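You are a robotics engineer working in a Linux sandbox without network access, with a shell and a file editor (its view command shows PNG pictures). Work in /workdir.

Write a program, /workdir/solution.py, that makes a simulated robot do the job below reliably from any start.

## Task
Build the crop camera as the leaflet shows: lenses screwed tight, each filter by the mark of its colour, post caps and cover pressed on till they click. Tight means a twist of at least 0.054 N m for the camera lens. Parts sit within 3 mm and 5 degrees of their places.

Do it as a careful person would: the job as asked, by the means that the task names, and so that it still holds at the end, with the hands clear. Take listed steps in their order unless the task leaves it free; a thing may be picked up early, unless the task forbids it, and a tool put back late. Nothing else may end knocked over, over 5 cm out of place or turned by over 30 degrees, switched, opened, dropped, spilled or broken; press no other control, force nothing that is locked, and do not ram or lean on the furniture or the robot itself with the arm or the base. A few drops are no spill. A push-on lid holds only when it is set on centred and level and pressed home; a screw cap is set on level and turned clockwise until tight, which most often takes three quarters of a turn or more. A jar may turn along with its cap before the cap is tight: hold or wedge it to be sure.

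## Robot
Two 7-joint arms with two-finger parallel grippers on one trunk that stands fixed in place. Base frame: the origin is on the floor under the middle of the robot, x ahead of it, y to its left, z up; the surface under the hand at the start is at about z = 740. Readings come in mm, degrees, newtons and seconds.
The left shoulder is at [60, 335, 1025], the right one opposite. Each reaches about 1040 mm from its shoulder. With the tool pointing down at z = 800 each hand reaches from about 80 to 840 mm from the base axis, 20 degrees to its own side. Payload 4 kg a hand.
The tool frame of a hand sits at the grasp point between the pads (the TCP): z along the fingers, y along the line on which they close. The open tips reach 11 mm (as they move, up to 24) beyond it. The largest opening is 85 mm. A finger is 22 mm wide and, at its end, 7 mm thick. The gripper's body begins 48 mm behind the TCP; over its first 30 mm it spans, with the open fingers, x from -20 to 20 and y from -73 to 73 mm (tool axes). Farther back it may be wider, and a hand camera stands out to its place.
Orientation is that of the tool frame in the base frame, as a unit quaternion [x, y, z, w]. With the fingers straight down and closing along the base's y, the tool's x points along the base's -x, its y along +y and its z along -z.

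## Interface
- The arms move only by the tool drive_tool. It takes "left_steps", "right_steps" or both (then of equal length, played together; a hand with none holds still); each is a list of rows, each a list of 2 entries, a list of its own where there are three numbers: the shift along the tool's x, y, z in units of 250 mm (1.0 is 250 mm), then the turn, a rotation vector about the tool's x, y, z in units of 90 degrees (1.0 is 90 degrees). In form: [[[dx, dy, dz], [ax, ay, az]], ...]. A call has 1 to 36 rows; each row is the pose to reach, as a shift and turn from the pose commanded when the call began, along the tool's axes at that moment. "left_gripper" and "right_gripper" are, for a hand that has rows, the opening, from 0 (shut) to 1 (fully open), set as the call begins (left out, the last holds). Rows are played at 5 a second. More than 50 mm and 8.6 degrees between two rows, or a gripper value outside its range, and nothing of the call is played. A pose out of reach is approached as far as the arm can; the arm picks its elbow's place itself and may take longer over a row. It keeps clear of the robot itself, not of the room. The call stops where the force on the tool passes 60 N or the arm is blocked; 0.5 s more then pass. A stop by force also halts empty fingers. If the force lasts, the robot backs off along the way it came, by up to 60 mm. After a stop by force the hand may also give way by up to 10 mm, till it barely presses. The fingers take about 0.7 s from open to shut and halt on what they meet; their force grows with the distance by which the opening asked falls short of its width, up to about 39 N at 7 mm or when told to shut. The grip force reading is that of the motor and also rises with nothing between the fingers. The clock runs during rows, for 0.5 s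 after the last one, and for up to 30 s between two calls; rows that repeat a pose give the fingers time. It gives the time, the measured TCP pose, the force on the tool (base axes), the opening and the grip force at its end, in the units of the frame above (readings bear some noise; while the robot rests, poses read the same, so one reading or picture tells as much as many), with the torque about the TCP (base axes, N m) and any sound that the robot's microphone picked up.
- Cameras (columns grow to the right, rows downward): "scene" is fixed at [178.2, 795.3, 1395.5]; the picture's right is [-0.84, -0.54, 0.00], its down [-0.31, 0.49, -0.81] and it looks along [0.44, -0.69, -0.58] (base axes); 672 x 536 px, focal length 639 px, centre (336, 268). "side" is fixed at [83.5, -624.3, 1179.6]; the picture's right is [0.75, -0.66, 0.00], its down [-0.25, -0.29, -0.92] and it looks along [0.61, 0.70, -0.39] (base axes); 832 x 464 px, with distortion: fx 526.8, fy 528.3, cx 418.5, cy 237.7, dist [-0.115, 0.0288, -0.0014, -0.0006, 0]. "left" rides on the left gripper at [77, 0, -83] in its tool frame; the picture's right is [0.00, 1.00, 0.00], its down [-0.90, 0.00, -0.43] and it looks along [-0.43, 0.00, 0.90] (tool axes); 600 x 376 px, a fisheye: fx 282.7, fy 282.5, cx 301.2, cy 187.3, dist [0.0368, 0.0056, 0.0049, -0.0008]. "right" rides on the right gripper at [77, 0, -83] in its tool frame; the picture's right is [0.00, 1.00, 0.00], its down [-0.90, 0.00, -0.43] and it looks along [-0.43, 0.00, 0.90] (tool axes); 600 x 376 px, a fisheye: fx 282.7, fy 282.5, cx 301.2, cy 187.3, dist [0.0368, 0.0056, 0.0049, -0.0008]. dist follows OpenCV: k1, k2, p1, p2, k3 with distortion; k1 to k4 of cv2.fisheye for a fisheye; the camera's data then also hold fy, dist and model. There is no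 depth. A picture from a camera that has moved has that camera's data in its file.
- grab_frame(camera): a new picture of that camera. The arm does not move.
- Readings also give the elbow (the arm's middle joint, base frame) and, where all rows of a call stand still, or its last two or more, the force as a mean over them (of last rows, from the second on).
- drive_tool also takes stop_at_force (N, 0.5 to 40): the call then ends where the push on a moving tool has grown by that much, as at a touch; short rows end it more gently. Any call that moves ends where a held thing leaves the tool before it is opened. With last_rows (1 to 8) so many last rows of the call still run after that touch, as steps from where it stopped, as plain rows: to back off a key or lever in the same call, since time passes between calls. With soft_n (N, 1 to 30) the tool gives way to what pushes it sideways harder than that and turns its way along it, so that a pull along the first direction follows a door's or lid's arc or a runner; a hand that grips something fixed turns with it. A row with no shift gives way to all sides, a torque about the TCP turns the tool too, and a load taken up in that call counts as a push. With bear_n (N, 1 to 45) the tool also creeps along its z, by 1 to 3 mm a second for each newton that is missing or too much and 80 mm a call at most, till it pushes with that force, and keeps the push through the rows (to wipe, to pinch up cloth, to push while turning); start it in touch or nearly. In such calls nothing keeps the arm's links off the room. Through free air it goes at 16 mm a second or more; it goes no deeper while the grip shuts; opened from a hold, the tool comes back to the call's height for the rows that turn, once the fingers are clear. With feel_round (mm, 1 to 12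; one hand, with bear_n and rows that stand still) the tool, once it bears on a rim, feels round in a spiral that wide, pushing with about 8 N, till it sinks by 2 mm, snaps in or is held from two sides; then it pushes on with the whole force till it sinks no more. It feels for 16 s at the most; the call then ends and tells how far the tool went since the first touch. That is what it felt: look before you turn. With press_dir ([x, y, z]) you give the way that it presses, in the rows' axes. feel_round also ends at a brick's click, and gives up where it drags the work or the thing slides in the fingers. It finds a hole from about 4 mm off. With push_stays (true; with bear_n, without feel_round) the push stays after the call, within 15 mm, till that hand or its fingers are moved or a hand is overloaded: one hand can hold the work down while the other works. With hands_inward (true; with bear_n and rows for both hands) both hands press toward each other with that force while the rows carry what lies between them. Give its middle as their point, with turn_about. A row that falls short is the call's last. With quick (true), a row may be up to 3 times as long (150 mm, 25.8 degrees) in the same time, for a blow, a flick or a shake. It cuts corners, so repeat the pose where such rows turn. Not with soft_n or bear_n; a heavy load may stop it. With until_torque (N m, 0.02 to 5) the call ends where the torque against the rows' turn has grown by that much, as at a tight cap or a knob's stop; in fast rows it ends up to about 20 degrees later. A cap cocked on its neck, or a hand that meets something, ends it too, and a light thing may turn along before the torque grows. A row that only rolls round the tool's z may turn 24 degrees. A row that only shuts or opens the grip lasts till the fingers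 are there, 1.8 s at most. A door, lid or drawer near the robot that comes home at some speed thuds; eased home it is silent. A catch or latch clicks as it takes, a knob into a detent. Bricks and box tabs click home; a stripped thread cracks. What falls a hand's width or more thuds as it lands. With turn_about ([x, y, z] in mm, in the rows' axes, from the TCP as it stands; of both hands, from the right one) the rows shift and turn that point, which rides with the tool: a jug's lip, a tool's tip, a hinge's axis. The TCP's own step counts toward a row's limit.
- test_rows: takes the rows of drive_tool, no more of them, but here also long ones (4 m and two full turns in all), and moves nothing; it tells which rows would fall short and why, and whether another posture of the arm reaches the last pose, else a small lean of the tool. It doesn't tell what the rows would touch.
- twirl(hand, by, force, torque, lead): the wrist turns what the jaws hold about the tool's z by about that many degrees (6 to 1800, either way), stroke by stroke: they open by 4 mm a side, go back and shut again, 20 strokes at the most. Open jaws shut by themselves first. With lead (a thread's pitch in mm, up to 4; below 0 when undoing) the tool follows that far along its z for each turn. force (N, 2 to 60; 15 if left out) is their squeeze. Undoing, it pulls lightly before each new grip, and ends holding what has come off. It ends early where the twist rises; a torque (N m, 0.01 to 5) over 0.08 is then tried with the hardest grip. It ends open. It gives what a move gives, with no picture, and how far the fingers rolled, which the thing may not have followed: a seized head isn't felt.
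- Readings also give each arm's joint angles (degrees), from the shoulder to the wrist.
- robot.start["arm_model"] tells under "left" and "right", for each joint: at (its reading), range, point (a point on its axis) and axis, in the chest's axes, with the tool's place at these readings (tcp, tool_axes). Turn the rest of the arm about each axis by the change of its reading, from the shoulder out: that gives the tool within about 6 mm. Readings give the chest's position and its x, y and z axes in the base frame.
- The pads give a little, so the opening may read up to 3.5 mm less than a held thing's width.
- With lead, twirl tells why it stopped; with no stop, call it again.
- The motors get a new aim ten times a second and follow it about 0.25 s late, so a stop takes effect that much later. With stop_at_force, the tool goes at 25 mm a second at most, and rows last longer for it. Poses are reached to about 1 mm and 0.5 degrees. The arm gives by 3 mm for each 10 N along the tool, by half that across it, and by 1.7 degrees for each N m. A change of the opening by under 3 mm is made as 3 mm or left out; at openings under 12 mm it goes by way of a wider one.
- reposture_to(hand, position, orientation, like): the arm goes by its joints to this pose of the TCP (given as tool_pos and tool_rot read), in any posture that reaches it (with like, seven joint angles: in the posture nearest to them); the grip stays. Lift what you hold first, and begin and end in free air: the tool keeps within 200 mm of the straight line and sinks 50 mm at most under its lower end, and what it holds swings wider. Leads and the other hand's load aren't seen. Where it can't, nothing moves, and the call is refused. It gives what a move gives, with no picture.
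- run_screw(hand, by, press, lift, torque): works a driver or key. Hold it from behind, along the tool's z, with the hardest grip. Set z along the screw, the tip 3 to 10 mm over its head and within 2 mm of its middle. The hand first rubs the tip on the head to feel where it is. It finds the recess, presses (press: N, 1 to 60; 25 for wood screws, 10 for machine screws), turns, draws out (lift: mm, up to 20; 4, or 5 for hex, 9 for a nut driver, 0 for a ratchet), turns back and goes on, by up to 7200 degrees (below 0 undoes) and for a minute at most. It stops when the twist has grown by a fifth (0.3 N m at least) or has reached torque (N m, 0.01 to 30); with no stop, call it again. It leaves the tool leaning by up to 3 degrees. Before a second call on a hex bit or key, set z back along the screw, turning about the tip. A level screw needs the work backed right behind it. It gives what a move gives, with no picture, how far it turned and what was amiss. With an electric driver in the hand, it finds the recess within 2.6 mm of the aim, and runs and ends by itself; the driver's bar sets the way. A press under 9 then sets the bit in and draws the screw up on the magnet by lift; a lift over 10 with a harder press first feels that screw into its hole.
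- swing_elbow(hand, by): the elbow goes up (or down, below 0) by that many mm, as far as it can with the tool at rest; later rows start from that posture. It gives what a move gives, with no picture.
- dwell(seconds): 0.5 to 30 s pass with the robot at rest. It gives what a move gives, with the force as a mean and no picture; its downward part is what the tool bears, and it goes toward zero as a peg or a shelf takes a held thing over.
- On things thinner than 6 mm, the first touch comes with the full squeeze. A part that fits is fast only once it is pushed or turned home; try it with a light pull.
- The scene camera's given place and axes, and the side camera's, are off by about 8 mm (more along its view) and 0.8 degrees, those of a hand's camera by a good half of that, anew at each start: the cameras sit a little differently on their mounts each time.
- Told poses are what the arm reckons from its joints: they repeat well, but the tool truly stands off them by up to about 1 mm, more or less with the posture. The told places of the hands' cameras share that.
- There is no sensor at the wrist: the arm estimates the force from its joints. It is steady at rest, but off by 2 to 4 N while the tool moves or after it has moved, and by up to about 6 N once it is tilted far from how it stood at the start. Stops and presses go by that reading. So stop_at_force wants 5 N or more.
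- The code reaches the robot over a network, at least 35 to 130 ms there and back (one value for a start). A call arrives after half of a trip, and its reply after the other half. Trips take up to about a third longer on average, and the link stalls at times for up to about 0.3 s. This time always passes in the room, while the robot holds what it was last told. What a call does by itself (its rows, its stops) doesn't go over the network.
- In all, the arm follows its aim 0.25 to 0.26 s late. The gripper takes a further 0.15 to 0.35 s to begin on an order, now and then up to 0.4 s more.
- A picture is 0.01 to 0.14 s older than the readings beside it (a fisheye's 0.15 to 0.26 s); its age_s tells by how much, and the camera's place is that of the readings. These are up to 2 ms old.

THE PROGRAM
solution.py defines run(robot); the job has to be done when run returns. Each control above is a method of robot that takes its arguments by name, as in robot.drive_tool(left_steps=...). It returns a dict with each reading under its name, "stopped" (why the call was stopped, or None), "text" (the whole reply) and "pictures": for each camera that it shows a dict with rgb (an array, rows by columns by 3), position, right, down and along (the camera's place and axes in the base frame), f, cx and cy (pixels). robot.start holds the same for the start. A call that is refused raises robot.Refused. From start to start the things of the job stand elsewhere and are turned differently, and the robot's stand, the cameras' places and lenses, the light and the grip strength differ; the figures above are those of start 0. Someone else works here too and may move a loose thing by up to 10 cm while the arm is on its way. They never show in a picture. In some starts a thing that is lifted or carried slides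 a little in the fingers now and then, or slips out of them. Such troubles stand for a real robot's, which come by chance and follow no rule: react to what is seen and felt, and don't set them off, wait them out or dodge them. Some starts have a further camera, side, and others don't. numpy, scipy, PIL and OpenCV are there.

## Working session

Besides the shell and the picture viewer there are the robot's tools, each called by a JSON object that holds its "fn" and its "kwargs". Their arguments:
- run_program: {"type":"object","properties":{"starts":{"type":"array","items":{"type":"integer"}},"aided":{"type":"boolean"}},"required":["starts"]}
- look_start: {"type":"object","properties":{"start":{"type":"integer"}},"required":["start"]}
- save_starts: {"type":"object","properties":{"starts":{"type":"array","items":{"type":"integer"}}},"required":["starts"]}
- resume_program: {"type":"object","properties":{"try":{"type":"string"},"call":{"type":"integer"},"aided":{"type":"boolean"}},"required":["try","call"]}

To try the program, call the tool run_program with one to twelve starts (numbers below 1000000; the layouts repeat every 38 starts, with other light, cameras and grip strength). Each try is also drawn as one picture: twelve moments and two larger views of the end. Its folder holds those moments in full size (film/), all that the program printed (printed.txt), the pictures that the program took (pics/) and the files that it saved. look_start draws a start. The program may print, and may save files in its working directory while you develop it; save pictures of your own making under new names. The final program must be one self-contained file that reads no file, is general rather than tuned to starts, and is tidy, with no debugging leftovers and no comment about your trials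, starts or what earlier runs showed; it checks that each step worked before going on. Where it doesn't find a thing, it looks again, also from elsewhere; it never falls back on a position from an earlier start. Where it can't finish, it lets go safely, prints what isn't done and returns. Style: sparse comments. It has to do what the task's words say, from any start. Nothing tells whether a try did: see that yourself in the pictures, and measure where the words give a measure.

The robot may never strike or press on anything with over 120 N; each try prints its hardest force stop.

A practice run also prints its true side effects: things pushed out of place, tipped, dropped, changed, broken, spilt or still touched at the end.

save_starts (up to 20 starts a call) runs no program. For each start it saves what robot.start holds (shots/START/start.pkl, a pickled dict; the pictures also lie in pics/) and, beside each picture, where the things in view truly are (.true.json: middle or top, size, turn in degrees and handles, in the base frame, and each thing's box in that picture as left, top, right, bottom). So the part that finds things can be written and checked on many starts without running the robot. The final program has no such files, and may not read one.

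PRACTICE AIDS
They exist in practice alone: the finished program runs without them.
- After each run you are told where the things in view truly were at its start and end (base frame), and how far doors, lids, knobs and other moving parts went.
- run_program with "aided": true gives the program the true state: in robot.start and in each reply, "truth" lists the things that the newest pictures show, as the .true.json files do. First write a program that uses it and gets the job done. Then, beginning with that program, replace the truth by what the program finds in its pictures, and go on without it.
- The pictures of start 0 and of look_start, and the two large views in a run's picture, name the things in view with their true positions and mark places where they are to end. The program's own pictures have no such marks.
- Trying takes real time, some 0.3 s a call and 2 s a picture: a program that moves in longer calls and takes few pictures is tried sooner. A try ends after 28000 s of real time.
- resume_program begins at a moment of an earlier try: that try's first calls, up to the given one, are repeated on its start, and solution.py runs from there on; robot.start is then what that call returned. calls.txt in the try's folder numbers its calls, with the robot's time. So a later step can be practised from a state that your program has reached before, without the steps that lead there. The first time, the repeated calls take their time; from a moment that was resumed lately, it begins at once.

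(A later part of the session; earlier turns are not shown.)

```bash
cd /workdir && cp solution.py /workdir/solution_023.py.bak && cp -r src src_023 && cat src/a_geom.py
```

```text
"""Builds the crop camera: board, lens mount, post caps, lenses, filters, cover.

Lengths are in mm and angles in degrees; a pose is a 4 x 4 matrix in the base frame.
"""
from collections import namedtuple
from functools import lru_cache
from itertools import permutations, product

import cv2
import numpy as np
from scipy.optimize import least_squares
from scipy.spatial import ConvexHull
from scipy.spatial.transform import Rotation

TABLE = 740.0
X, Y, Z = np.eye(3)


class Trouble(Exception):
    """A step did not work out."""


# ---------------------------------------------------------------- poses

def shift(*offset):
    pose = np.eye(4)
    pose[:3, 3] = np.hstack(offset)
    return pose


def turn(vector):
    pose = np.eye(4)
    pose[:3, :3] = cv2.Rodrigues(np.radians(np.asarray(vector, float)))[0]
    return pose


def turn_of(pose):
    return Rotation.from_matrix(pose[:3, :3]).as_rotvec(degrees=True)


def spot(pose):
    return pose[..., :3, 3]


def at(position, pose):
    pose = pose.copy()
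    pose[..., :3, 3] = position
    return pose


def inverse(pose):
    return np.linalg.inv(pose)


def apply(pose, points):
    return points @ np.swapaxes(pose[..., :3, :3], -1, -2) + (
        spot(pose) if pose.ndim == 2 else spot(pose)[:, None])


def norm(vectors):
    return np.linalg.norm(vectors, axis=-1)


def unit(vectors):
    return vectors / (norm(vectors)[..., None] + 1e-12)


def heading(vectors):
    return np.degrees(np.arctan2(vectors[..., 1], vectors[..., 0]))


def angle(a, b):
    return np.degrees(np.arccos(np.clip((unit(a) * unit(b)).sum(-1), -1, 1)))


def wrap(degrees):
    return (degrees + 180) % 360 - 180


def swing(a, b):
    """The shortest turn that takes direction a to direction b."""
    return turn(unit(np.cross(a, b)) * angle(a, b))


def down(yaw, pitch=0.0, roll=0.0):
    """Tool pointing down; a positive pitch raises the side of the camera."""
    return turn(Z * yaw) @ turn(X * roll) @ turn(Y * (pitch + 180))


# ---------------------------------------------------------------- shapes

BLUE, DARK, GREY, WHITE, WOOD, GREEN, RED, PURPLE, YELLOW, ORANGE, OTHER = (1 << i for i in range(11))
UNSEEN, ANY = 0, (1 << 11) - 1
# The tint of an outline against something of its own colour: any edge will do there.
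MURKY = (1 << 12) - 1

Prism = namedtuple("Prism", "x y half_x half_y bottom top corner tint")


def box(length, width, bottom, top, tint, x=0.0, y=0.0, corner=1.0):
    return Prism(x, y, length / 2, width / 2, bottom, top, corner, tint)


def rod(diameter, bottom, top, tint, x=0.0, y=0.0):
    return box(diameter, diameter, bottom, top, tint, x, y, diameter / 2)


def support(prism, normals):
    core = np.array([prism.half_x, prism.half_y]) - prism.corner
    return np.array(prism[:2]) + np.sign(normals) * core + normals * prism.corner


@lru_cache(None)
def rim(prism, step):
    """Points round a prism and their outward normals."""
    if prism.corner == prism.half_x:
        count = 4 * max(3, round(prism.corner * 3 / step))
        angles = (np.arange(count) + 0.5) * 2 * np.pi / count
        normals = np.c_[np.cos(angles), np.sin(angles)]
        return support(prism, normals), normals
    half = np.array([prism.half_x, prism.half_y])
    points, normals = [], []
    for normal in np.array([[1.0, 0], [0, 1], [-1, 0], [0, -1]]):
        along = np.abs(normal[::-1]) * (half - prism.corner - step / 8)
        count = max(3, round(2 * norm(along) / step))
        points.append(prism[:2] + normal * half + np.linspace(-1, 1, count)[:, None] * along)
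        normals.append(np.tile(normal, (count, 1)))
    return np.vstack(points), np.vstack(normals)


def lifted(points, height):
    return np.c_[points, np.broadcast_to(height, len(points))]


class Shape:
    """Upright prisms in a part's own frame. Marks are flat patches, facing down if below the middle."""

    def __init__(self, name, solids, marks=(), step=5.0, creases=False, tint=None):
        self.name, self.solids, self.marks = name, solids, marks
        self.step, self.creases = step, creases
        self.table = np.array(solids, float)
        self.tint = tint or solids[0].tint
        self.length, self.width = 2 * self.table[:, 2:4].max(0)
        self.round = solids[0].corner == solids[0].half_x
        self.bottom, self.top = self.table[:, 4].min(), self.table[:, 5].max()
        self.hull = np.vstack([lifted(rim(s, 6.0)[0], z) for s in solids for z in (s.bottom, s.top)])
        self.radius = norm(self.hull).max()
        self.cloud = np.vstack([self.surface(s) for s in solids])

    @staticmethod
    def surface(prism, step=1.5):
        span = lambda a, b: np.linspace(a, b, int((b - a) / step) + 2)
        grid = np.dstack(np.meshgrid(span(-prism.half_x, prism.half_x), span(-prism.half_y, prism.half_y)))
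        beyond = np.abs(grid) - [prism.half_x, prism.half_y] + prism.corner
        face = grid[norm(np.maximum(beyond, 0)) <= prism.corner] + prism[:2]
        wall = [lifted(rim(prism, step)[0], z) for z in span(prism.bottom, prism.top)]
        return np.vstack([lifted(face, prism.bottom), lifted(face, prism.top)] + wall)

    def edges(self, eye):
        """Outline as seen from eye, as rows of point, tangent, outward direction and tint."""
        rows = [np.zeros((0, 10))]

        def add(points, height, normals, rise, tint):
            tangents = lifted(normals[:, ::-1] * [-1, 1], 0)
            rows.append(np.c_[lifted(points, height), tangents, lifted(normals, rise), np.full(len(points), tint)])

        for solid in (s for s in self.solids if s.tint):
            points, normals = rim(solid, self.step)
            facing = ((eye[:2] - points) * normals).sum(1) > 0
            for height, rise in ((solid.top, 1), (solid.bottom, -1)):
                seen = (eye[2] - height) * rise > 0
                outline = facing != seen
                add(points[outline], height, normals[outline], rise, solid.tint)
                crease = facing & self.creases & ((eye[2] - height) * rise > 0.15 * norm(eye[:2] - points))
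                add(points[crease], height, normals[crease], 0, ANY)
            heights = np.arange(solid.bottom + 1.5, solid.top - 1, self.step * 0.6)
            for side in (1, -1) if facing.any() else ():
                point = np.array(solid[:2])
                for _ in range(3):
                    normal = unit(point - eye[:2])[::-1] * [-side, side]
                    point = support(solid, normal)
                rows.append(np.array([[*point, z, *Z, *normal, 0, solid.tint] for z in heights]).reshape(-1, 10))
        for mark in self.marks:
            if (eye[2] - mark.top) * np.copysign(1, mark.top) > 0.22 * norm(eye[:2] - mark[:2]):
                add(rim(mark, self.step)[0], mark.top, rim(mark, self.step)[1], 0, mark.tint)
        return np.vstack(rows)

    def depths(self, points):
        """How deep each point lies in each solid."""
        centres, halves, (bottom, top, corner) = self.table[:, :2], self.table[:, 2:4], self.table[:, 4:7].T
        beyond = abs(points[:, None, :2] - centres) - halves + corner[:, None]
        sideways = corner - norm(np.maximum(beyond, 0)) - np.minimum(beyond.max(2), 0)
        return np.minimum(sideways, np.minimum(points[:, 2:] - bottom, top - points[:, 2:]))

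    def entries(self, eye, points):
        """How far beyond each point its line of sight enters each solid (inf: it misses)."""
        x, y, half_x, half_y, bottom, top, corner, _ = self.table.T
        rays = unit(points - eye)[:, None] + 1e-9
        ends = (np.array([[x - half_x, y - half_y, bottom], [x + half_x, y + half_y, top]]).transpose(0, 2, 1)
                - eye)[:, None] / rays
        near, far = ends.min(0).max(2), ends.max(0).min(2)
        offset, flat = eye[:2] - np.c_[x, y], rays[..., :2]
        a, b = (flat ** 2).sum(2), (flat * offset).sum(2)
        root = np.sqrt(np.maximum(b * b - a * ((offset ** 2).sum(1) - corner ** 2), 0))
        near = np.where(corner == half_x, np.maximum(near, (-b - root) / a), near)
        far = np.where(corner == half_x, np.minimum(far, (-b + root) / a), far)
        return np.where((near < far) & (far > 0), near - norm(points - eye)[:, None], np.inf)


PORTS = (-57, -19, 19, 57)
POSTS = (-86, 86)
BANDS = {"green": GREEN, "red": RED, "purple": PURPLE, "yellow": YELLOW}
BRASS = WOOD | YELLOW | ORANGE
RUDDY = WOOD | RED | ORANGE
BLACK = DARK | GREY
PALE = WHITE | GREY

JIG = Shape(
    "jig",
    [box(269.3, 109.4, -9, 0, WOOD)]
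    + [box(38, 11, 0, 6, UNSEEN, x, y) for x in (-68, 68) for y in (-33, 33)]
    + [box(11, 48, 0, 6, UNSEEN, x) for x in (-109.5, 109.5)],
    [rod(5.7, 0, 1.5, PALE | BLUE | DARK, x, y) for x in (-124, 124) for y in (-44, 44)], 7.0)
BACK = Shape(
    "camera back",
    [box(206, 54, 0, 8, PALE | BLUE | DARK, corner=2), box(200, 48, 8, 11, UNSEEN)]
    + [rod(10, 11, 16, BRASS, x) for x in POSTS] + [rod(5, 16, 37, UNSEEN, x) for x in POSTS]
    + [rod(8, 11, 16, BRASS, x, y) for x in (-38, 38) for y in (-18, 18)] + [rod(3, 16, 20, UNSEEN, 38, -18)],
    step=6.0)
BOARD = Shape(
    "board",
    [box(188, 44, -0.8, 0.8, GREEN)] + [box(18, 7, 0.8, 10.2, PALE, 0, y, 0.2) for y in (-18.5, 18.5)]
    + [box(14, 6, 0.8, 2.5, UNSEEN, x, 18) for x in PORTS],
    [rod(6, 0, 0.8, ANY, x) for x in POSTS] + [box(8, 8, 0, 1.6, PALE, x, corner=0.2) for x in PORTS])
MOUNT = Shape(
    "lens mount", [box(188, 26, -5, 5, BLACK, corner=2)],
    [rod(12.5, 0, 5, ANY, x) for x in PORTS] + [rod(6, 0, 5, ANY, x) for x in POSTS], creases=True)
COVER = Shape(
    "cover", [box(206, 54, -21.5, 21.5, PALE, corner=0.2)], [rod(20, 0, 21.5, ANY, x) for x in PORTS], 6.0, True)
CAP = Shape("post cap", [rod(14.8, -7, 7, RUDDY)], [rod(5.5, 0, -7, ANY)], 3.0, True, ORANGE)
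LENS = Shape(
    "lens", [rod(17.7, -5.5, 11.5, BLACK), rod(11, -11.5, -5.5, BLACK | WHITE)], [rod(12, 0, 11.5, ANY)], 3.0, True)
FILTERS = {tint: Shape(name + " filter", [rod(25, -6, 6, tint)], [rod(14, 0, 6, ANY)], 4.0, True)
           for name, tint in BANDS.items()}
RACK_HOLES = (-67.5, -22.5, 22.5, 67.5)
RACK = Shape("rack", [box(190, 36, -10, 0, PALE, corner=3)], [rod(12.5, 0, 0, ANY, x) for x in RACK_HOLES], 7.0)
TRAY = Shape("tray", [box(155, 146, -4, 0, WOOD)] + [box(10, 146, 0, 8, WOOD, x) for x in (-72.5, 72.5)], (), 8.0, True)
LEAFLET = Shape("leaflet", [box(420, 297, -3, 0, PALE, y=148.5)], step=12.0)
LEAN = 61

# Height of each part's middle over the jig's plate, as set down and once it is home.
SEATS = {BOARD: (16.8, 16.8), MOUNT: (23, 23), CAP: (36, 35), LENS: (36.5, 33.5), COVER: (31.5, 29.5),
         **dict.fromkeys(FILTERS.values(), (42, 42))}
# How far above its seat a part first meets what it goes onto.
LEAD = {BOARD: 21, MOUNT: 19, CAP: 8, LENS: 3, COVER: 42, **dict.fromkeys(FILTERS.values(), 9)}


class Thing:
    def __init__(self, shape, pose, quality=0.0):
        self.shape, self.pose, self.quality = shape, pose, quality
        self.handled = False

    def moved(self, motion):
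        return Thing(self.shape, motion @ self.pose, self.quality)

    @property
    def position(self):
        return spot(self.pose)

    @property
    def hull(self):
        return apply(self.pose, self.shape.hull)

    def near(self, other, gap):
        return norm(self.position - other.position) < self.shape.radius + other.shape.radius + gap

    def overlap(self, others):
        """How deep this would reach into any of the others."""
        cloud = apply(self.pose, self.shape.cloud[::7])
        return max((other.shape.depths(apply(inverse(other.pose), cloud)).max()
                    for other in others if other is not self and self.near(other, 0)), default=0)


def resting(shape, xy, attitude, floor=TABLE):
    return Thing(shape, at((*xy, floor - apply(at(0, attitude), shape.hull)[:, 2].min()), attitude))


def fingertip(opening):
    """How far the fingertips reach beyond the TCP."""
    return np.sqrt(57.5 ** 2 - (opening / 2 - 5.5) ** 2) - 33.3


def finger_blocks(opening):
    """Corners of the convex blocks that make up the fingers, in the tool frame."""
    gap, tip = opening / 2, fingertip(opening)
    profiles = (
        (11, ((gap, tip), (gap + 7, tip), (gap + 7, tip - 39), (gap, tip - 39))),
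        (8, ((gap + 7, tip - 7), (gap + 12, tip - 8), (gap + 17, tip - 42), (gap + 2, tip - 42))),
        (19.5, ((gap + 1, tip - 47), (gap + 8, tip - 43), (gap + 14, tip - 47), (20, -88), (4, -88))),
        (13.5, ((gap + 5, tip - 43), (gap + 25, tip - 45), (gap + 32, tip - 49),
                (64 + gap * 0.25, -75 - gap * 0.4), (50, -105), (10, -100))),
        (38, ((0, -72), (30, -72), (38, -90), (0, -90))))
    return [np.array([(x, side * y, z) for x in (-half, half) for y, z in profile])
            for half, profile in profiles for side in (-1, 1)]
```

```bash
cd /workdir && cat src/b_vision.py src/d_arm.py
```

```text
# ---------------------------------------------------------------- pictures

CAMERA = shift(77, 0, -83) @ turn(Z * 90) @ turn(X * -25.5)


def project(lens, points):
    """Fisheye projection of points given in the camera frame."""
    radius = np.hypot(points[..., 0], points[..., 1]) + 1e-9
    theta = np.minimum(np.arctan2(radius, points[..., 2]), 1.6)
    scale = theta * np.polyval([*lens["dist"][::-1], 1], theta ** 2) / radius
    return points[..., :2] * scale[..., None] * (lens["f"], lens["fy"]) + (lens["cx"], lens["cy"])


def silhouette(lens, points, mask):
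    """Paints a convex body into the mask."""
    points = np.maximum(points, (-np.inf, -np.inf, 1))
    corners = points[cv2.convexHull(np.float32(points[:, :2] / points[:, 2:]), returnPoints=False)[:, 0]]
    outline = np.linspace(corners, np.roll(corners, -1, 0), 8, endpoint=False, axis=1).reshape(-1, 3)
    return cv2.fillPoly(mask, [np.round(project(lens, outline) * 4).astype(np.int32)], 1, shift=2)


def blind_area(lens, opening, offset):
    """The pixels that show the fingers or lie outside the image circle."""
    rows, columns = lens["rgb"].shape[:2]
    mask = cv2.circle(np.ones((rows, columns), np.uint8), (columns // 2, rows // 2), 312, 0, -1)
    for block in finger_blocks(opening):
        silhouette(lens, apply(inverse(CAMERA @ offset), block), mask)
    return mask


def chroma(rgb):
    level = rgb.mean(2)
    a = (rgb[..., 0] - rgb[..., 1]) / (level + 10)
    b = (rgb[..., 2] - (rgb[..., 0] + rgb[..., 1]) / 2) / (level + 10)
    return level, np.hypot(a, b), np.degrees(np.arctan2(b, a))


def classify(rgb):
    level, strength, hue = chroma(rgb)
    within = lambda low, high, least: ((hue - low) % 360 < high - low) & (strength > least) & (level > 28)
    rules = (
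        (within(150, 225, 0.25), GREEN), (within(35, 92, 0.33), PURPLE), (within(-35, 0, 0.4), RED),
        (within(-58, -35, 0.56), ORANGE), (within(-100, -58, 0.56), YELLOW), (within(-100, -30, 0.17), WOOD),
        (level < 48, DARK), (within(92, 150, 0.3) & (level > 58), BLUE), (within(92, 150, 0.2) & (level > 95), BLUE),
        (level > 122, WHITE), (strength < 0.5, GREY))
    return np.select(*zip(*rules), OTHER).astype(np.uint16)


def sample(image, pixels, smooth=False):
    grid = pixels.reshape(len(pixels), -1, 2).astype(np.float32)
    values = cv2.remap(image, grid, None, cv2.INTER_LINEAR if smooth else cv2.INTER_NEAREST)
    return values.reshape(pixels.shape[:-1] + image.shape[2:])


class View:
    """A hand camera's picture, balanced so that the table always has the same colour."""

    def __init__(self, picture, tool, opening, offset):
        self.picture, self.opening = picture, opening
        axes = Rotation.from_matrix(np.array([picture["right"], picture["down"], picture["along"]]).T)
        self.tool = at(spot(tool), turn(axes.as_rotvec(degrees=True)) @ inverse(CAMERA))
        self.told = self.tool @ CAMERA
        self.pose = self.told @ offset
        blind = cv2.dilate(blind_area(picture, opening, offset), np.ones((3, 3))) > 0
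        rgb = cv2.GaussianBlur(picture["rgb"].astype(np.float32), (0, 0), 0.7)
        level, strength, hue = chroma(rgb)
        table = (hue > 100) & (hue < 150) & (strength > 0.15) & (level > 55) & ~blind
        if table.sum() > 2000:
            rgb *= np.float32([90, 120, 150]) / np.median(rgb[table], 0)
        self.rgb = rgb
        self.labels = np.where(blind, UNSEEN, classify(rgb)).astype(np.uint16)

    def pixels(self, points):
        return project(self.picture, apply(inverse(self.pose), points))

    def share_seen(self, thing):
        return (sample(self.labels, self.pixels(thing.hull)) != UNSEEN).mean()

    def labels_without(self, things):
        mask = cv2.dilate(np.uint8(self.labels == UNSEEN), np.ones((5, 5)))
        for thing in things:
            silhouette(self.picture, apply(inverse(self.pose), thing.hull), mask)
        return np.where(cv2.dilate(mask, np.ones((5, 5))), UNSEEN, self.labels).astype(np.uint16)

    def outline(self, things, others):
        """The edges of things that should show in this picture."""
        eye, parts = spot(self.pose), []
        for thing in things:
            rows = thing.shape.edges(apply(inverse(thing.pose), eye))
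            rows[:, :9] = (rows[:, :9].reshape(-1, 3) @ thing.pose[:3, :3].T).reshape(-1, 9)
            parts.append(rows + np.r_[thing.position, np.zeros(7)])
        rows = np.vstack(parts)
        tints = rows[:, 9].astype(np.uint16)
        probes = rows[:, :3] + 0.3 * rows[:, 6:9]
        keep = sample(self.labels, self.pixels(probes)) != UNSEEN
        nearest, behind = np.full(len(rows), np.inf), np.zeros(len(rows), np.uint16)
        for thing in (*things, *others):
            local, own = inverse(thing.pose), np.uint16(thing.shape.table[:, 7])
            depth = thing.shape.entries(apply(local, eye), apply(local, probes))
            if thing in things:
                keep &= ~((tints[:, None] == own) & np.isfinite(depth)).any(1)
            behind = np.where(depth.min(1) < nearest, own[depth.argmin(1)], behind)
            nearest = np.minimum(nearest, depth.min(1))
        keep &= nearest > -1.2
        tints[(tints & behind > 0) & (tints != ANY)] = MURKY
        return rows[keep, :3], rows[keep, 3:6], rows[keep, 6:9], tints[keep]

    def find_edges(self, points, tangents, outward, tints, reach, nudge=0):
        """Looks across each expected edge for the real one: normals, offsets (px), found."""
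        pixels = self.pixels(points)
        along = unit(self.pixels(points + 0.1 * tangents) - pixels)
        normals = along[:, ::-1] * [-1, 1]
        normals *= np.sign(((self.pixels(points + 0.1 * outward) - pixels) * normals).sum(1))[:, None]
        steps = np.arange(-round(2 * reach) - 5, round(2 * reach) + 6) / 2
        line = (pixels + nudge)[:, None] + steps[:, None] * normals[:, None]
        profile = sum(sample(self.rgb, line + k * along[:, None], True) for k in (-1, 0, 1)) / 3
        contrast = norm(profile[:, 4:-2] - profile[:, 2:-4])
        labels = sample(self.labels, line)
        fitting = (tints >= ANY)[:, None] & (labels[:, :-6] != UNSEEN)
        for wanted in (tints, tints & (DARK | RED | ORANGE)):
            member = (labels & wanted[:, None]) > 0
            fitting |= (member[:, :-6] | member[:, 1:-5]) & ~(member[:, 6:] & member[:, 5:-1])
        fitting &= labels[:, 6:] != UNSEEN
        steps = steps[3:-3]
        peak = (contrast >= np.roll(contrast, 1, 1)) & (contrast >= np.roll(contrast, -1, 1))
        merit = contrast * peak * np.where(fitting, 1, 0.25) * (1 - 0.6 * (steps / steps[-1]) ** 2)
        row, best = np.arange(len(points)), merit[:, 1:-1].argmax(1) + 1
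        a, b, c = (contrast[row, best + k] for k in (-1, 0, 1))
        offsets = steps[best] + 0.25 * np.clip((a - c) / np.minimum(a - 2 * b + c, -1e-6), -1, 1)
        trust = np.where(fitting[row, best], 1, 0.3) * peak[row, best] * np.clip((b - 3) / 8, 0, 1)
        return normals, offsets, trust


Fit = namedtuple("Fit", "motion quality count information")


def fit(things, views, slack, others=(), reach=5.0, axes=np.eye(3)):
    """Moves things together onto the edges in the pictures.

    slack is the doubt about their pose: three shifts and three turns along axes. Further unknowns are how far
    outlines seem to swell in the light at hand, and how many pixels each picture is out of line with the first.
    """
    others = [other for other in others if other not in things and other.near(things[0], 40)]
    pivot = shift(things[0].position)
    prior = np.diag(1 / np.square([*slack, 0.3, 0.01, 0.01] + [0.6, 0.6] * (len(views) - 1)))
    state, motion = np.zeros(len(prior)), np.eye(4)
    for span in reach * np.array([1, 0.7, 0.45, 0.25, 0.1, 0.1]):
        moved = [thing.moved(motion) for thing in things]
        rows = [np.zeros((0, len(state) + 4))]
        for view, nudge, which in zip(views, state[7:].reshape(-1, 2), np.eye(len(views))):
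            points, tangents, outward, tints = view.outline(moved, others)
            if len(points):
                width = max(1.5, span * view.picture["f"] / np.median(norm(points - spot(view.pose))))
                normals, offsets, trust = view.find_edges(points, tangents, outward, tints, width, nudge)
                slope = np.stack([((view.pixels(points + 0.1 * e) - view.pixels(points - 0.1 * e)) * normals).sum(1)
                                  for e in (X, Y, Z)], 1) / 0.2
                lever = np.radians(np.cross(points - moved[0].position, slope))
                swell = tints != ANY
                lengths = norm(np.cross(tangents, unit(points - spot(view.pose))))
                rows.append(np.c_[slope @ axes, lever @ axes, swell, np.kron(which, normals),
                                  offsets - swell * state[6], trust * lengths, lengths, np.full(len(points), width)])
        rows = np.vstack(rows)
        jacobian, (offsets, trust, lengths, width) = rows[:, :-4], rows[:, -4:].T
        step = np.zeros(len(state))
        for scale in (1, 0.6, 0.4, 0.4):
            weight = 2 * trust / (1 + ((offsets - jacobian @ step) / (scale * width)) ** 2) ** 2
            information = jacobian.T @ (jacobian * weight[:, None])
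            step = np.linalg.solve(information + prior, jacobian.T @ (weight * offsets) - prior @ state)
        state += step
        motion = shift(axes @ state[:3]) @ pivot @ turn(axes @ state[3:6]) @ inverse(pivot)
    undue_swell = state[6] - np.clip(state[6], -0.5, 0.5)
    agreement = trust * np.exp(-0.5 * ((offsets - jacobian @ step + undue_swell * jacobian[:, 6]) / 0.7) ** 2)
    return Fit(motion, agreement.sum() / (lengths.sum() + 5), len(rows), information[:7, :7])


def refine(thing, views, slack, others=(), reach=5.0, axes=np.eye(3)):
    result = fit([thing], views, slack, others, reach, axes)
    return Thing(thing.shape, result.motion @ thing.pose, result.quality)


# ---------------------------------------------------------------- room and arms

@lru_cache(None)
def pad_points(opening):
    gap, tip = opening / 2, fingertip(opening)
    points = [(x, gap + y, tip - back) for x in np.linspace(-11, 11, 7) for y in (0, 3.5, 7) for back in (0,)]
    points += [(x, gap + y, tip - back) for x in (-11, 11) for y in (0, 7) for back in range(4, 40, 4)]
    points += [(x, gap + 11 + back / 7, tip - back) for x in (-8, -3, 3, 8) for back in range(8, 44, 6)]
    return np.vstack([np.array(points) * (1, side, 1) for side in (-1, 1)])


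@lru_cache(None)
def body_points(opening):
    points = []
    for block in finger_blocks(opening)[4:]:
        for face in np.split(block, 2):
            for a, b in zip(face, np.roll(face, 1, 0)):
                line = np.linspace(a, b, int(norm(a - b) / 12) + 1, endpoint=False)
                points += [line, line * (0, 1, 1)]
    for z in range(-90, -380, -25):
        points.append(lifted(rim(rod(90 if z > -160 else 130, 0, 0, ANY), 45.0)[0], z))
    points.append(apply(CAMERA, np.array(list(product(range(-24, 25, 12), range(-24, 25, 12), (3, -35))))))
    return np.unique(np.vstack(points).round(), axis=0)


@lru_cache(None)
def hand_corners(width, opening):
    points = np.vstack([pad_points(width), pad_points(opening)]), body_points(opening)
    return [cloud[ConvexHull(cloud).vertices] for cloud in points]


def way_out(poses):
    """Upward, but never along the line on which the fingers close."""
    closing = poses[..., :3, 1]
    return unit(Z - closing * closing[..., 2:])


def raised(poses, height):
    return at(spot(poses) + way_out(poses) * height, poses)


def clears_table(poses, width, opening):
    pads, body = ((poses[:, 2, :3] @ corners.T).min(1) + poses[:, 2, 3] for corners in hand_corners(width, opening))
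    return (pads > TABLE + 0.7) & (body > TABLE + 4)


class Terrain:
    """How high things stand at each place. The finger pads may touch the thing named as skip."""

    CORNER, SIZE = np.array([50, -800]), (1200, 1600)

    def __init__(self, things, skip=None, floor=TABLE):
        self.bare = np.full(self.SIZE, floor, np.float32)
        self.add(self.bare, [thing for thing in things if thing is not skip])
        self.whole = self.add(self.bare.copy(), [thing for thing in things if thing is skip])
        self.widened = {}

    def cells(self, points):
        cells = np.clip(np.round(points[..., :2] - self.CORNER).astype(int), 0, np.array(self.SIZE) - 1)
        return cells[..., 0], cells[..., 1]

    def add(self, heights, things):
        for thing in things:
            cloud = apply(thing.pose, thing.shape.cloud)
            np.maximum.at(heights, self.cells(cloud), np.float32(cloud[:, 2]))
        return heights

    def headroom(self, poses, points, margin, whole=True):
        """For each pose, the least height of the points over whatever stands within margin of them."""
        if (margin, whole) not in self.widened:
            form = cv2.MORPH_ELLIPSE if 1 < margin < 5 else cv2.MORPH_RECT
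            kernel = cv2.getStructuringElement(form, (2 * margin + 1,) * 2)
            self.widened[margin, whole] = cv2.dilate(self.whole if whole else self.bare, kernel)
        placed = apply(poses, points)
        return (placed[..., 2] - self.widened[margin, whole][self.cells(placed)]).min(-1)

    def hover(self, pose, opening):
        """The lowest pose over a grasp at which the fingers have room to open fully."""
        poses = np.array([raised(pose, height) for height in range(32, 99, 6)])
        points = np.vstack([pad_points(gap) for gap in (*range(opening, 85, 12), 85)] + [body_points(85)])
        return poses[np.append(self.headroom(poses[:-1], points, 7) > 4, True).argmax()]

    def crowding(self, poses, width, opening):
        """A cost for each pose of a hand that opens from width to opening: inf where it would touch."""
        pads = np.vstack([pad_points(width), pad_points(opening)])
        room = self.headroom(poses, pads, 1, False)
        cost = np.where(room > 0.7, 1.5 * np.maximum(2 - room, 0), np.inf)
        free = poses[room > 0.7]
        body = self.headroom(free, body_points(opening), 7)
        cost[room > 0.7] += (1.5 * (self.headroom(free, pads, 2, False) < 0.7)
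                             + 1.0 * (self.headroom(free, pads, 4, False) < 0.7)
                             + np.where(body > 4, np.maximum(14 - body, 0) / 5, np.inf))
        return cost


def yaw_of(poses):
    x, z = poses[..., :3, 0], poses[..., :3, 2]
    return heading(-x - x[..., 2:] * (z - Z) / (1 - z[..., 2:]))


class Arm:
    NEAR, REACH = 300, 732

    def __init__(self, robot, side):
        self.robot, self.side = robot, side
        self.sign = 1 if side == "left" else -1
        self.shoulder = np.array(robot.start["chest position"]) + (60, 335 * self.sign, 0)
        self.offset = np.eye(4)
        self.load = self.width = None
        self.clicked = False
        self.read(robot.start)
        self.aim = self.pose

    def read(self, reply):
        self.pose = shift(reply[self.side + "_tool_pos"])
        self.pose[:3, :3] = Rotation.from_quat(reply[self.side + "_tool_rot"]).as_matrix()
        self.opening = reply[self.side + "_opening"]
        self.force = np.array(reply[self.side + "_force"])
        self.joints = reply[self.side + "_joint angles"]
        self.elbow = reply[self.side + "_elbow"]

    def call(self, name, **arguments):
        try:
            reply = getattr(self.robot, name)(**arguments)
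        except self.robot.Refused as refusal:
            raise Trouble(str(refusal))
        self.read(reply)
        self.clicked |= any(sound in reply["text"] for sound in ("snap", "click"))
        return reply

    def lost_load(self):
        return self.load and self.opening < self.width - 4

    def check_load(self):
        if self.lost_load():
            raise Trouble(f"the {self.load.shape.name} slipped out")

    def look(self):
        picture = self.robot.grab_frame(camera=self.side)["pictures"][self.side]
        return View(picture, self.pose, self.opening, self.offset)

    # reach

    def wrist(self, poses):
        return spot(poses) - 310 * poses[..., :3, 2] - self.shoulder

    def twist(self, poses):
        """The hand's yaw, counted from the middle of the last joint's range."""
        return wrap(yaw_of(poses) - heading(self.wrist(poses)) - 180)

    def strain(self, poses):
        """A cost for each pose: inf where the arm cannot take it, or only with the wrist nearly straight."""
        wrist, pointing = self.wrist(poses), poses[..., :3, 2]
        span = norm(wrist)
        crook = np.arccos(np.clip((span ** 2 - 78000) / (630 * span), -1, 1))
        dip = np.arcsin(wrist[..., 2] / span) - crook
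        forearm = unit(wrist * (1, 1, 0)) * np.cos(dip)[..., None] + Z * np.sin(dip)[..., None]
        bend = angle(wrist, pointing) - np.degrees(crook)
        inward = -self.sign * wrist[..., 1]
        fine = ((span < self.REACH) & (span > 330) & (angle(forearm, pointing) < 108) & (bend > 15)
                & (abs(self.twist(poses)) < 160) & (wrist[..., 0] > np.clip(inward, 100, 215)) & (inward < 620))
        return np.where(fine, np.maximum(span - 705, 0) ** 2 / 500 + np.maximum(inward - 335, 0) / 200
                        + np.maximum(30 - bend, 0) / 10, np.inf)

    def in_reach(self, pose):
        """The pose, moved toward or away from the shoulder as far as the reach calls for."""
        wrist = self.wrist(pose)
        limits = np.sqrt(np.maximum(np.square([self.NEAR, self.REACH]) - wrist[2] ** 2, 0))
        return shift(unit(wrist[:2]) * np.clip(norm(wrist[:2]), *limits) - wrist[:2], 0) @ pose

    def leaning(self, pose, pivot):
        """The pose, tipped about a point as far as the reach calls for."""
        axis = np.cross(Z, unit((self.shoulder - pivot) * (1, 1, 0))) * np.sign(norm(self.wrist(pose)) - 500)
        poses = shift(pivot) @ np.array([turn(axis * lean) for lean in np.arange(0, 25, 0.5)]) @ shift(-pivot) @ pose
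        spans = norm(self.wrist(poses[:-1]) + Z * 10)
        return poses[np.append((spans > self.NEAR) & (spans < self.REACH), True).argmax()]

    def overlook(self, point, height, twist, slant, terrain):
        """A pose from which the camera sees the point clear of the fingers."""
        attitude = down(heading(point - self.shoulder) + 180 + twist, 14 - slant)
        sight = (attitude @ CAMERA @ turn(X * 12))[:3, 2]
        eye = point + sight * height / sight[2]
        pose = self.in_reach(self.leaning(at(eye - spot(attitude @ CAMERA), attitude), point))
        return self.in_reach(shift(Z * self.lift(pose[None], terrain, 85)) @ pose)

    def upright(self, tip, twist, opening):
        """The most upright pose within reach that has the fingertips at tip."""
        return self.leaning(at(tip + Z * fingertip(opening), down(heading(self.shoulder - tip) + twist)), tip)

    def lift(self, poses, terrain, opening):
        """How far each pose must be raised for the hand and its load to be well clear of everything."""
        gaps = {round(self.opening), round(self.opening if opening is None else opening)}
        points = [outline(gap) for gap in gaps for outline in (pad_points, body_points)]
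        points = np.vstack(points + ([self.load.hull] if self.load else []))
        floor = apply(poses, points)[..., 2].min(1) - TABLE
        return np.maximum(14 - terrain.headroom(poses, points, 20), 30 - floor).clip(0)

    # moving

    def play(self, rows, end, options):
        """Returns whether a stop that was asked for ended the rows."""
        reply = self.call("drive_tool", **{self.side + "_steps": rows}, **options)
        if not reply["stopped"] and "out of reach" not in reply["text"]:
            self.aim = end
            return False
        self.aim = self.pose
        if "as was asked" not in reply["text"]:
            raise Trouble(f"{self.side} arm: {reply['stopped'] or 'out of reach'}")
        return True

    def drive(self, poses, opening=None, **options):
        poses = np.array(poses)
        if opening is not None:
            options[self.side + "_gripper"] = float(np.clip(opening / 85, 0, 1))
        while len(poses):
            steps = inverse(self.aim) @ poses[:36]
            turns = Rotation.from_matrix(steps[:, :3, :3]).as_rotvec(degrees=True)
            count = np.append(norm(turns) > 155, True).argmax()
            if self.play(np.stack([spot(steps) / 250, turns / 90], 1)[:count].tolist(), poses[count - 1], options):
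                return True
            poses = poses[count:]
        return False

    def line(self, goals, step=45.0, degrees=8.3):
        poses = [self.aim]
        for goal in goals:
            start = poses[-1]
            way, spin = spot(goal) - spot(start), turn_of(goal @ inverse(start))
            count = int(max(norm(way) / step, norm(spin) / degrees)) + 1
            poses += [at(spot(start) + way * k / count, turn(spin * k / count) @ start) for k in range(1, count + 1)]
        return poses[1:]

    def move(self, goal, step=30.0, opening=None, rest=0):
        self.drive(self.line([goal], step) + [goal] * rest, opening)

    def grip(self, opening):
        self.drive([self.aim], opening)

    def creep(self, goal, force=6.0, step=3.0):
        """Goes straight to the goal unless it meets something. Returns how far it fell short."""
        start, way = self.aim, unit(spot(goal) - spot(self.aim))
        if self.drive(self.line([goal], step), stop_at_force=force):
            self.aim = at(spot(start) + way * ((spot(self.pose) - spot(start)) @ way), goal)
        return (spot(goal) - spot(self.pose)) @ way

    def feel(self, radius, force):
        """Bears down and feels round for the hole."""
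        self.call("drive_tool", **{self.side + "_steps": [[[0, 0, 0], [0, 0, 0]]] * 3},
                  bear_n=force, feel_round=radius, press_dir=(-self.aim[2, :3]).tolist())
        self.aim = at(spot(self.pose), self.aim)

    def travel(self, goal, terrain, opening=None):
        """Goes to the goal over whatever stands in the way, keeping the last joint within its range."""
        ends = np.array([self.aim, goal])
        twists = self.twist(ends)
        if abs(twists[0]) > 120 and twists[0] * self.joints[6] * self.sign > 0:
            twists[0] -= 360 * np.sign(twists[0])
        yaws = twists + heading(self.wrist(ends)) + 180
        leans = np.array([turn_of(swing(-Z, pose[:3, 2])) for pose in ends])
        count = int(max(norm(spot(goal) - spot(self.aim)) / 40,
                        np.hypot(yaws[1] - yaws[0], norm(leans[1] - leans[0])) / 7.7)) + 1
        between = lambda pair: np.linspace(*pair, count + 1)
        path = np.array([at(position, turn(lean) @ down(yaw))
                         for position, lean, yaw in zip(between(spot(ends)), between(leans), between(yaws))])
        lift = self.lift(path, terrain, opening)
        heights = np.pad(path[:, 2, 3] + lift, 1, mode="edge")
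        path[:, 2, 3] = np.maximum.reduce([heights[1:-1], heights[:-2] - 12, heights[2:] - 12])
        stations = [self.in_reach(pose) for pose in path[bool(lift[0] < 1):-1 if lift[-1] < 1 else None]]
        self.drive(self.line(stations + [goal]) + [goal] * 2, opening)
        error = self.pose @ inverse(goal)
        if norm(spot(self.pose) - spot(goal)) > 2 or norm(turn_of(error)) > 0.8:
            self.aim = self.pose
            self.move(goal, rest=2)
        else:
            self.aim = at(spot(goal) + 0.25 * (spot(self.pose) - spot(goal)), turn(turn_of(error) / 2) @ goal)

    def spin(self, degrees, sink=0.0):
        """Turns clockwise about the tool's own axis while going sink along it."""
        shares = np.linspace(0, 1, int(abs(degrees) / 23) + 2)[1:]
        rows = [[[0, 0, sink * share / 250], [0, 0, degrees * share / 90]] for share in shares]
        self.play(rows, self.aim @ shift(Z * sink) @ turn(Z * degrees), {})
```

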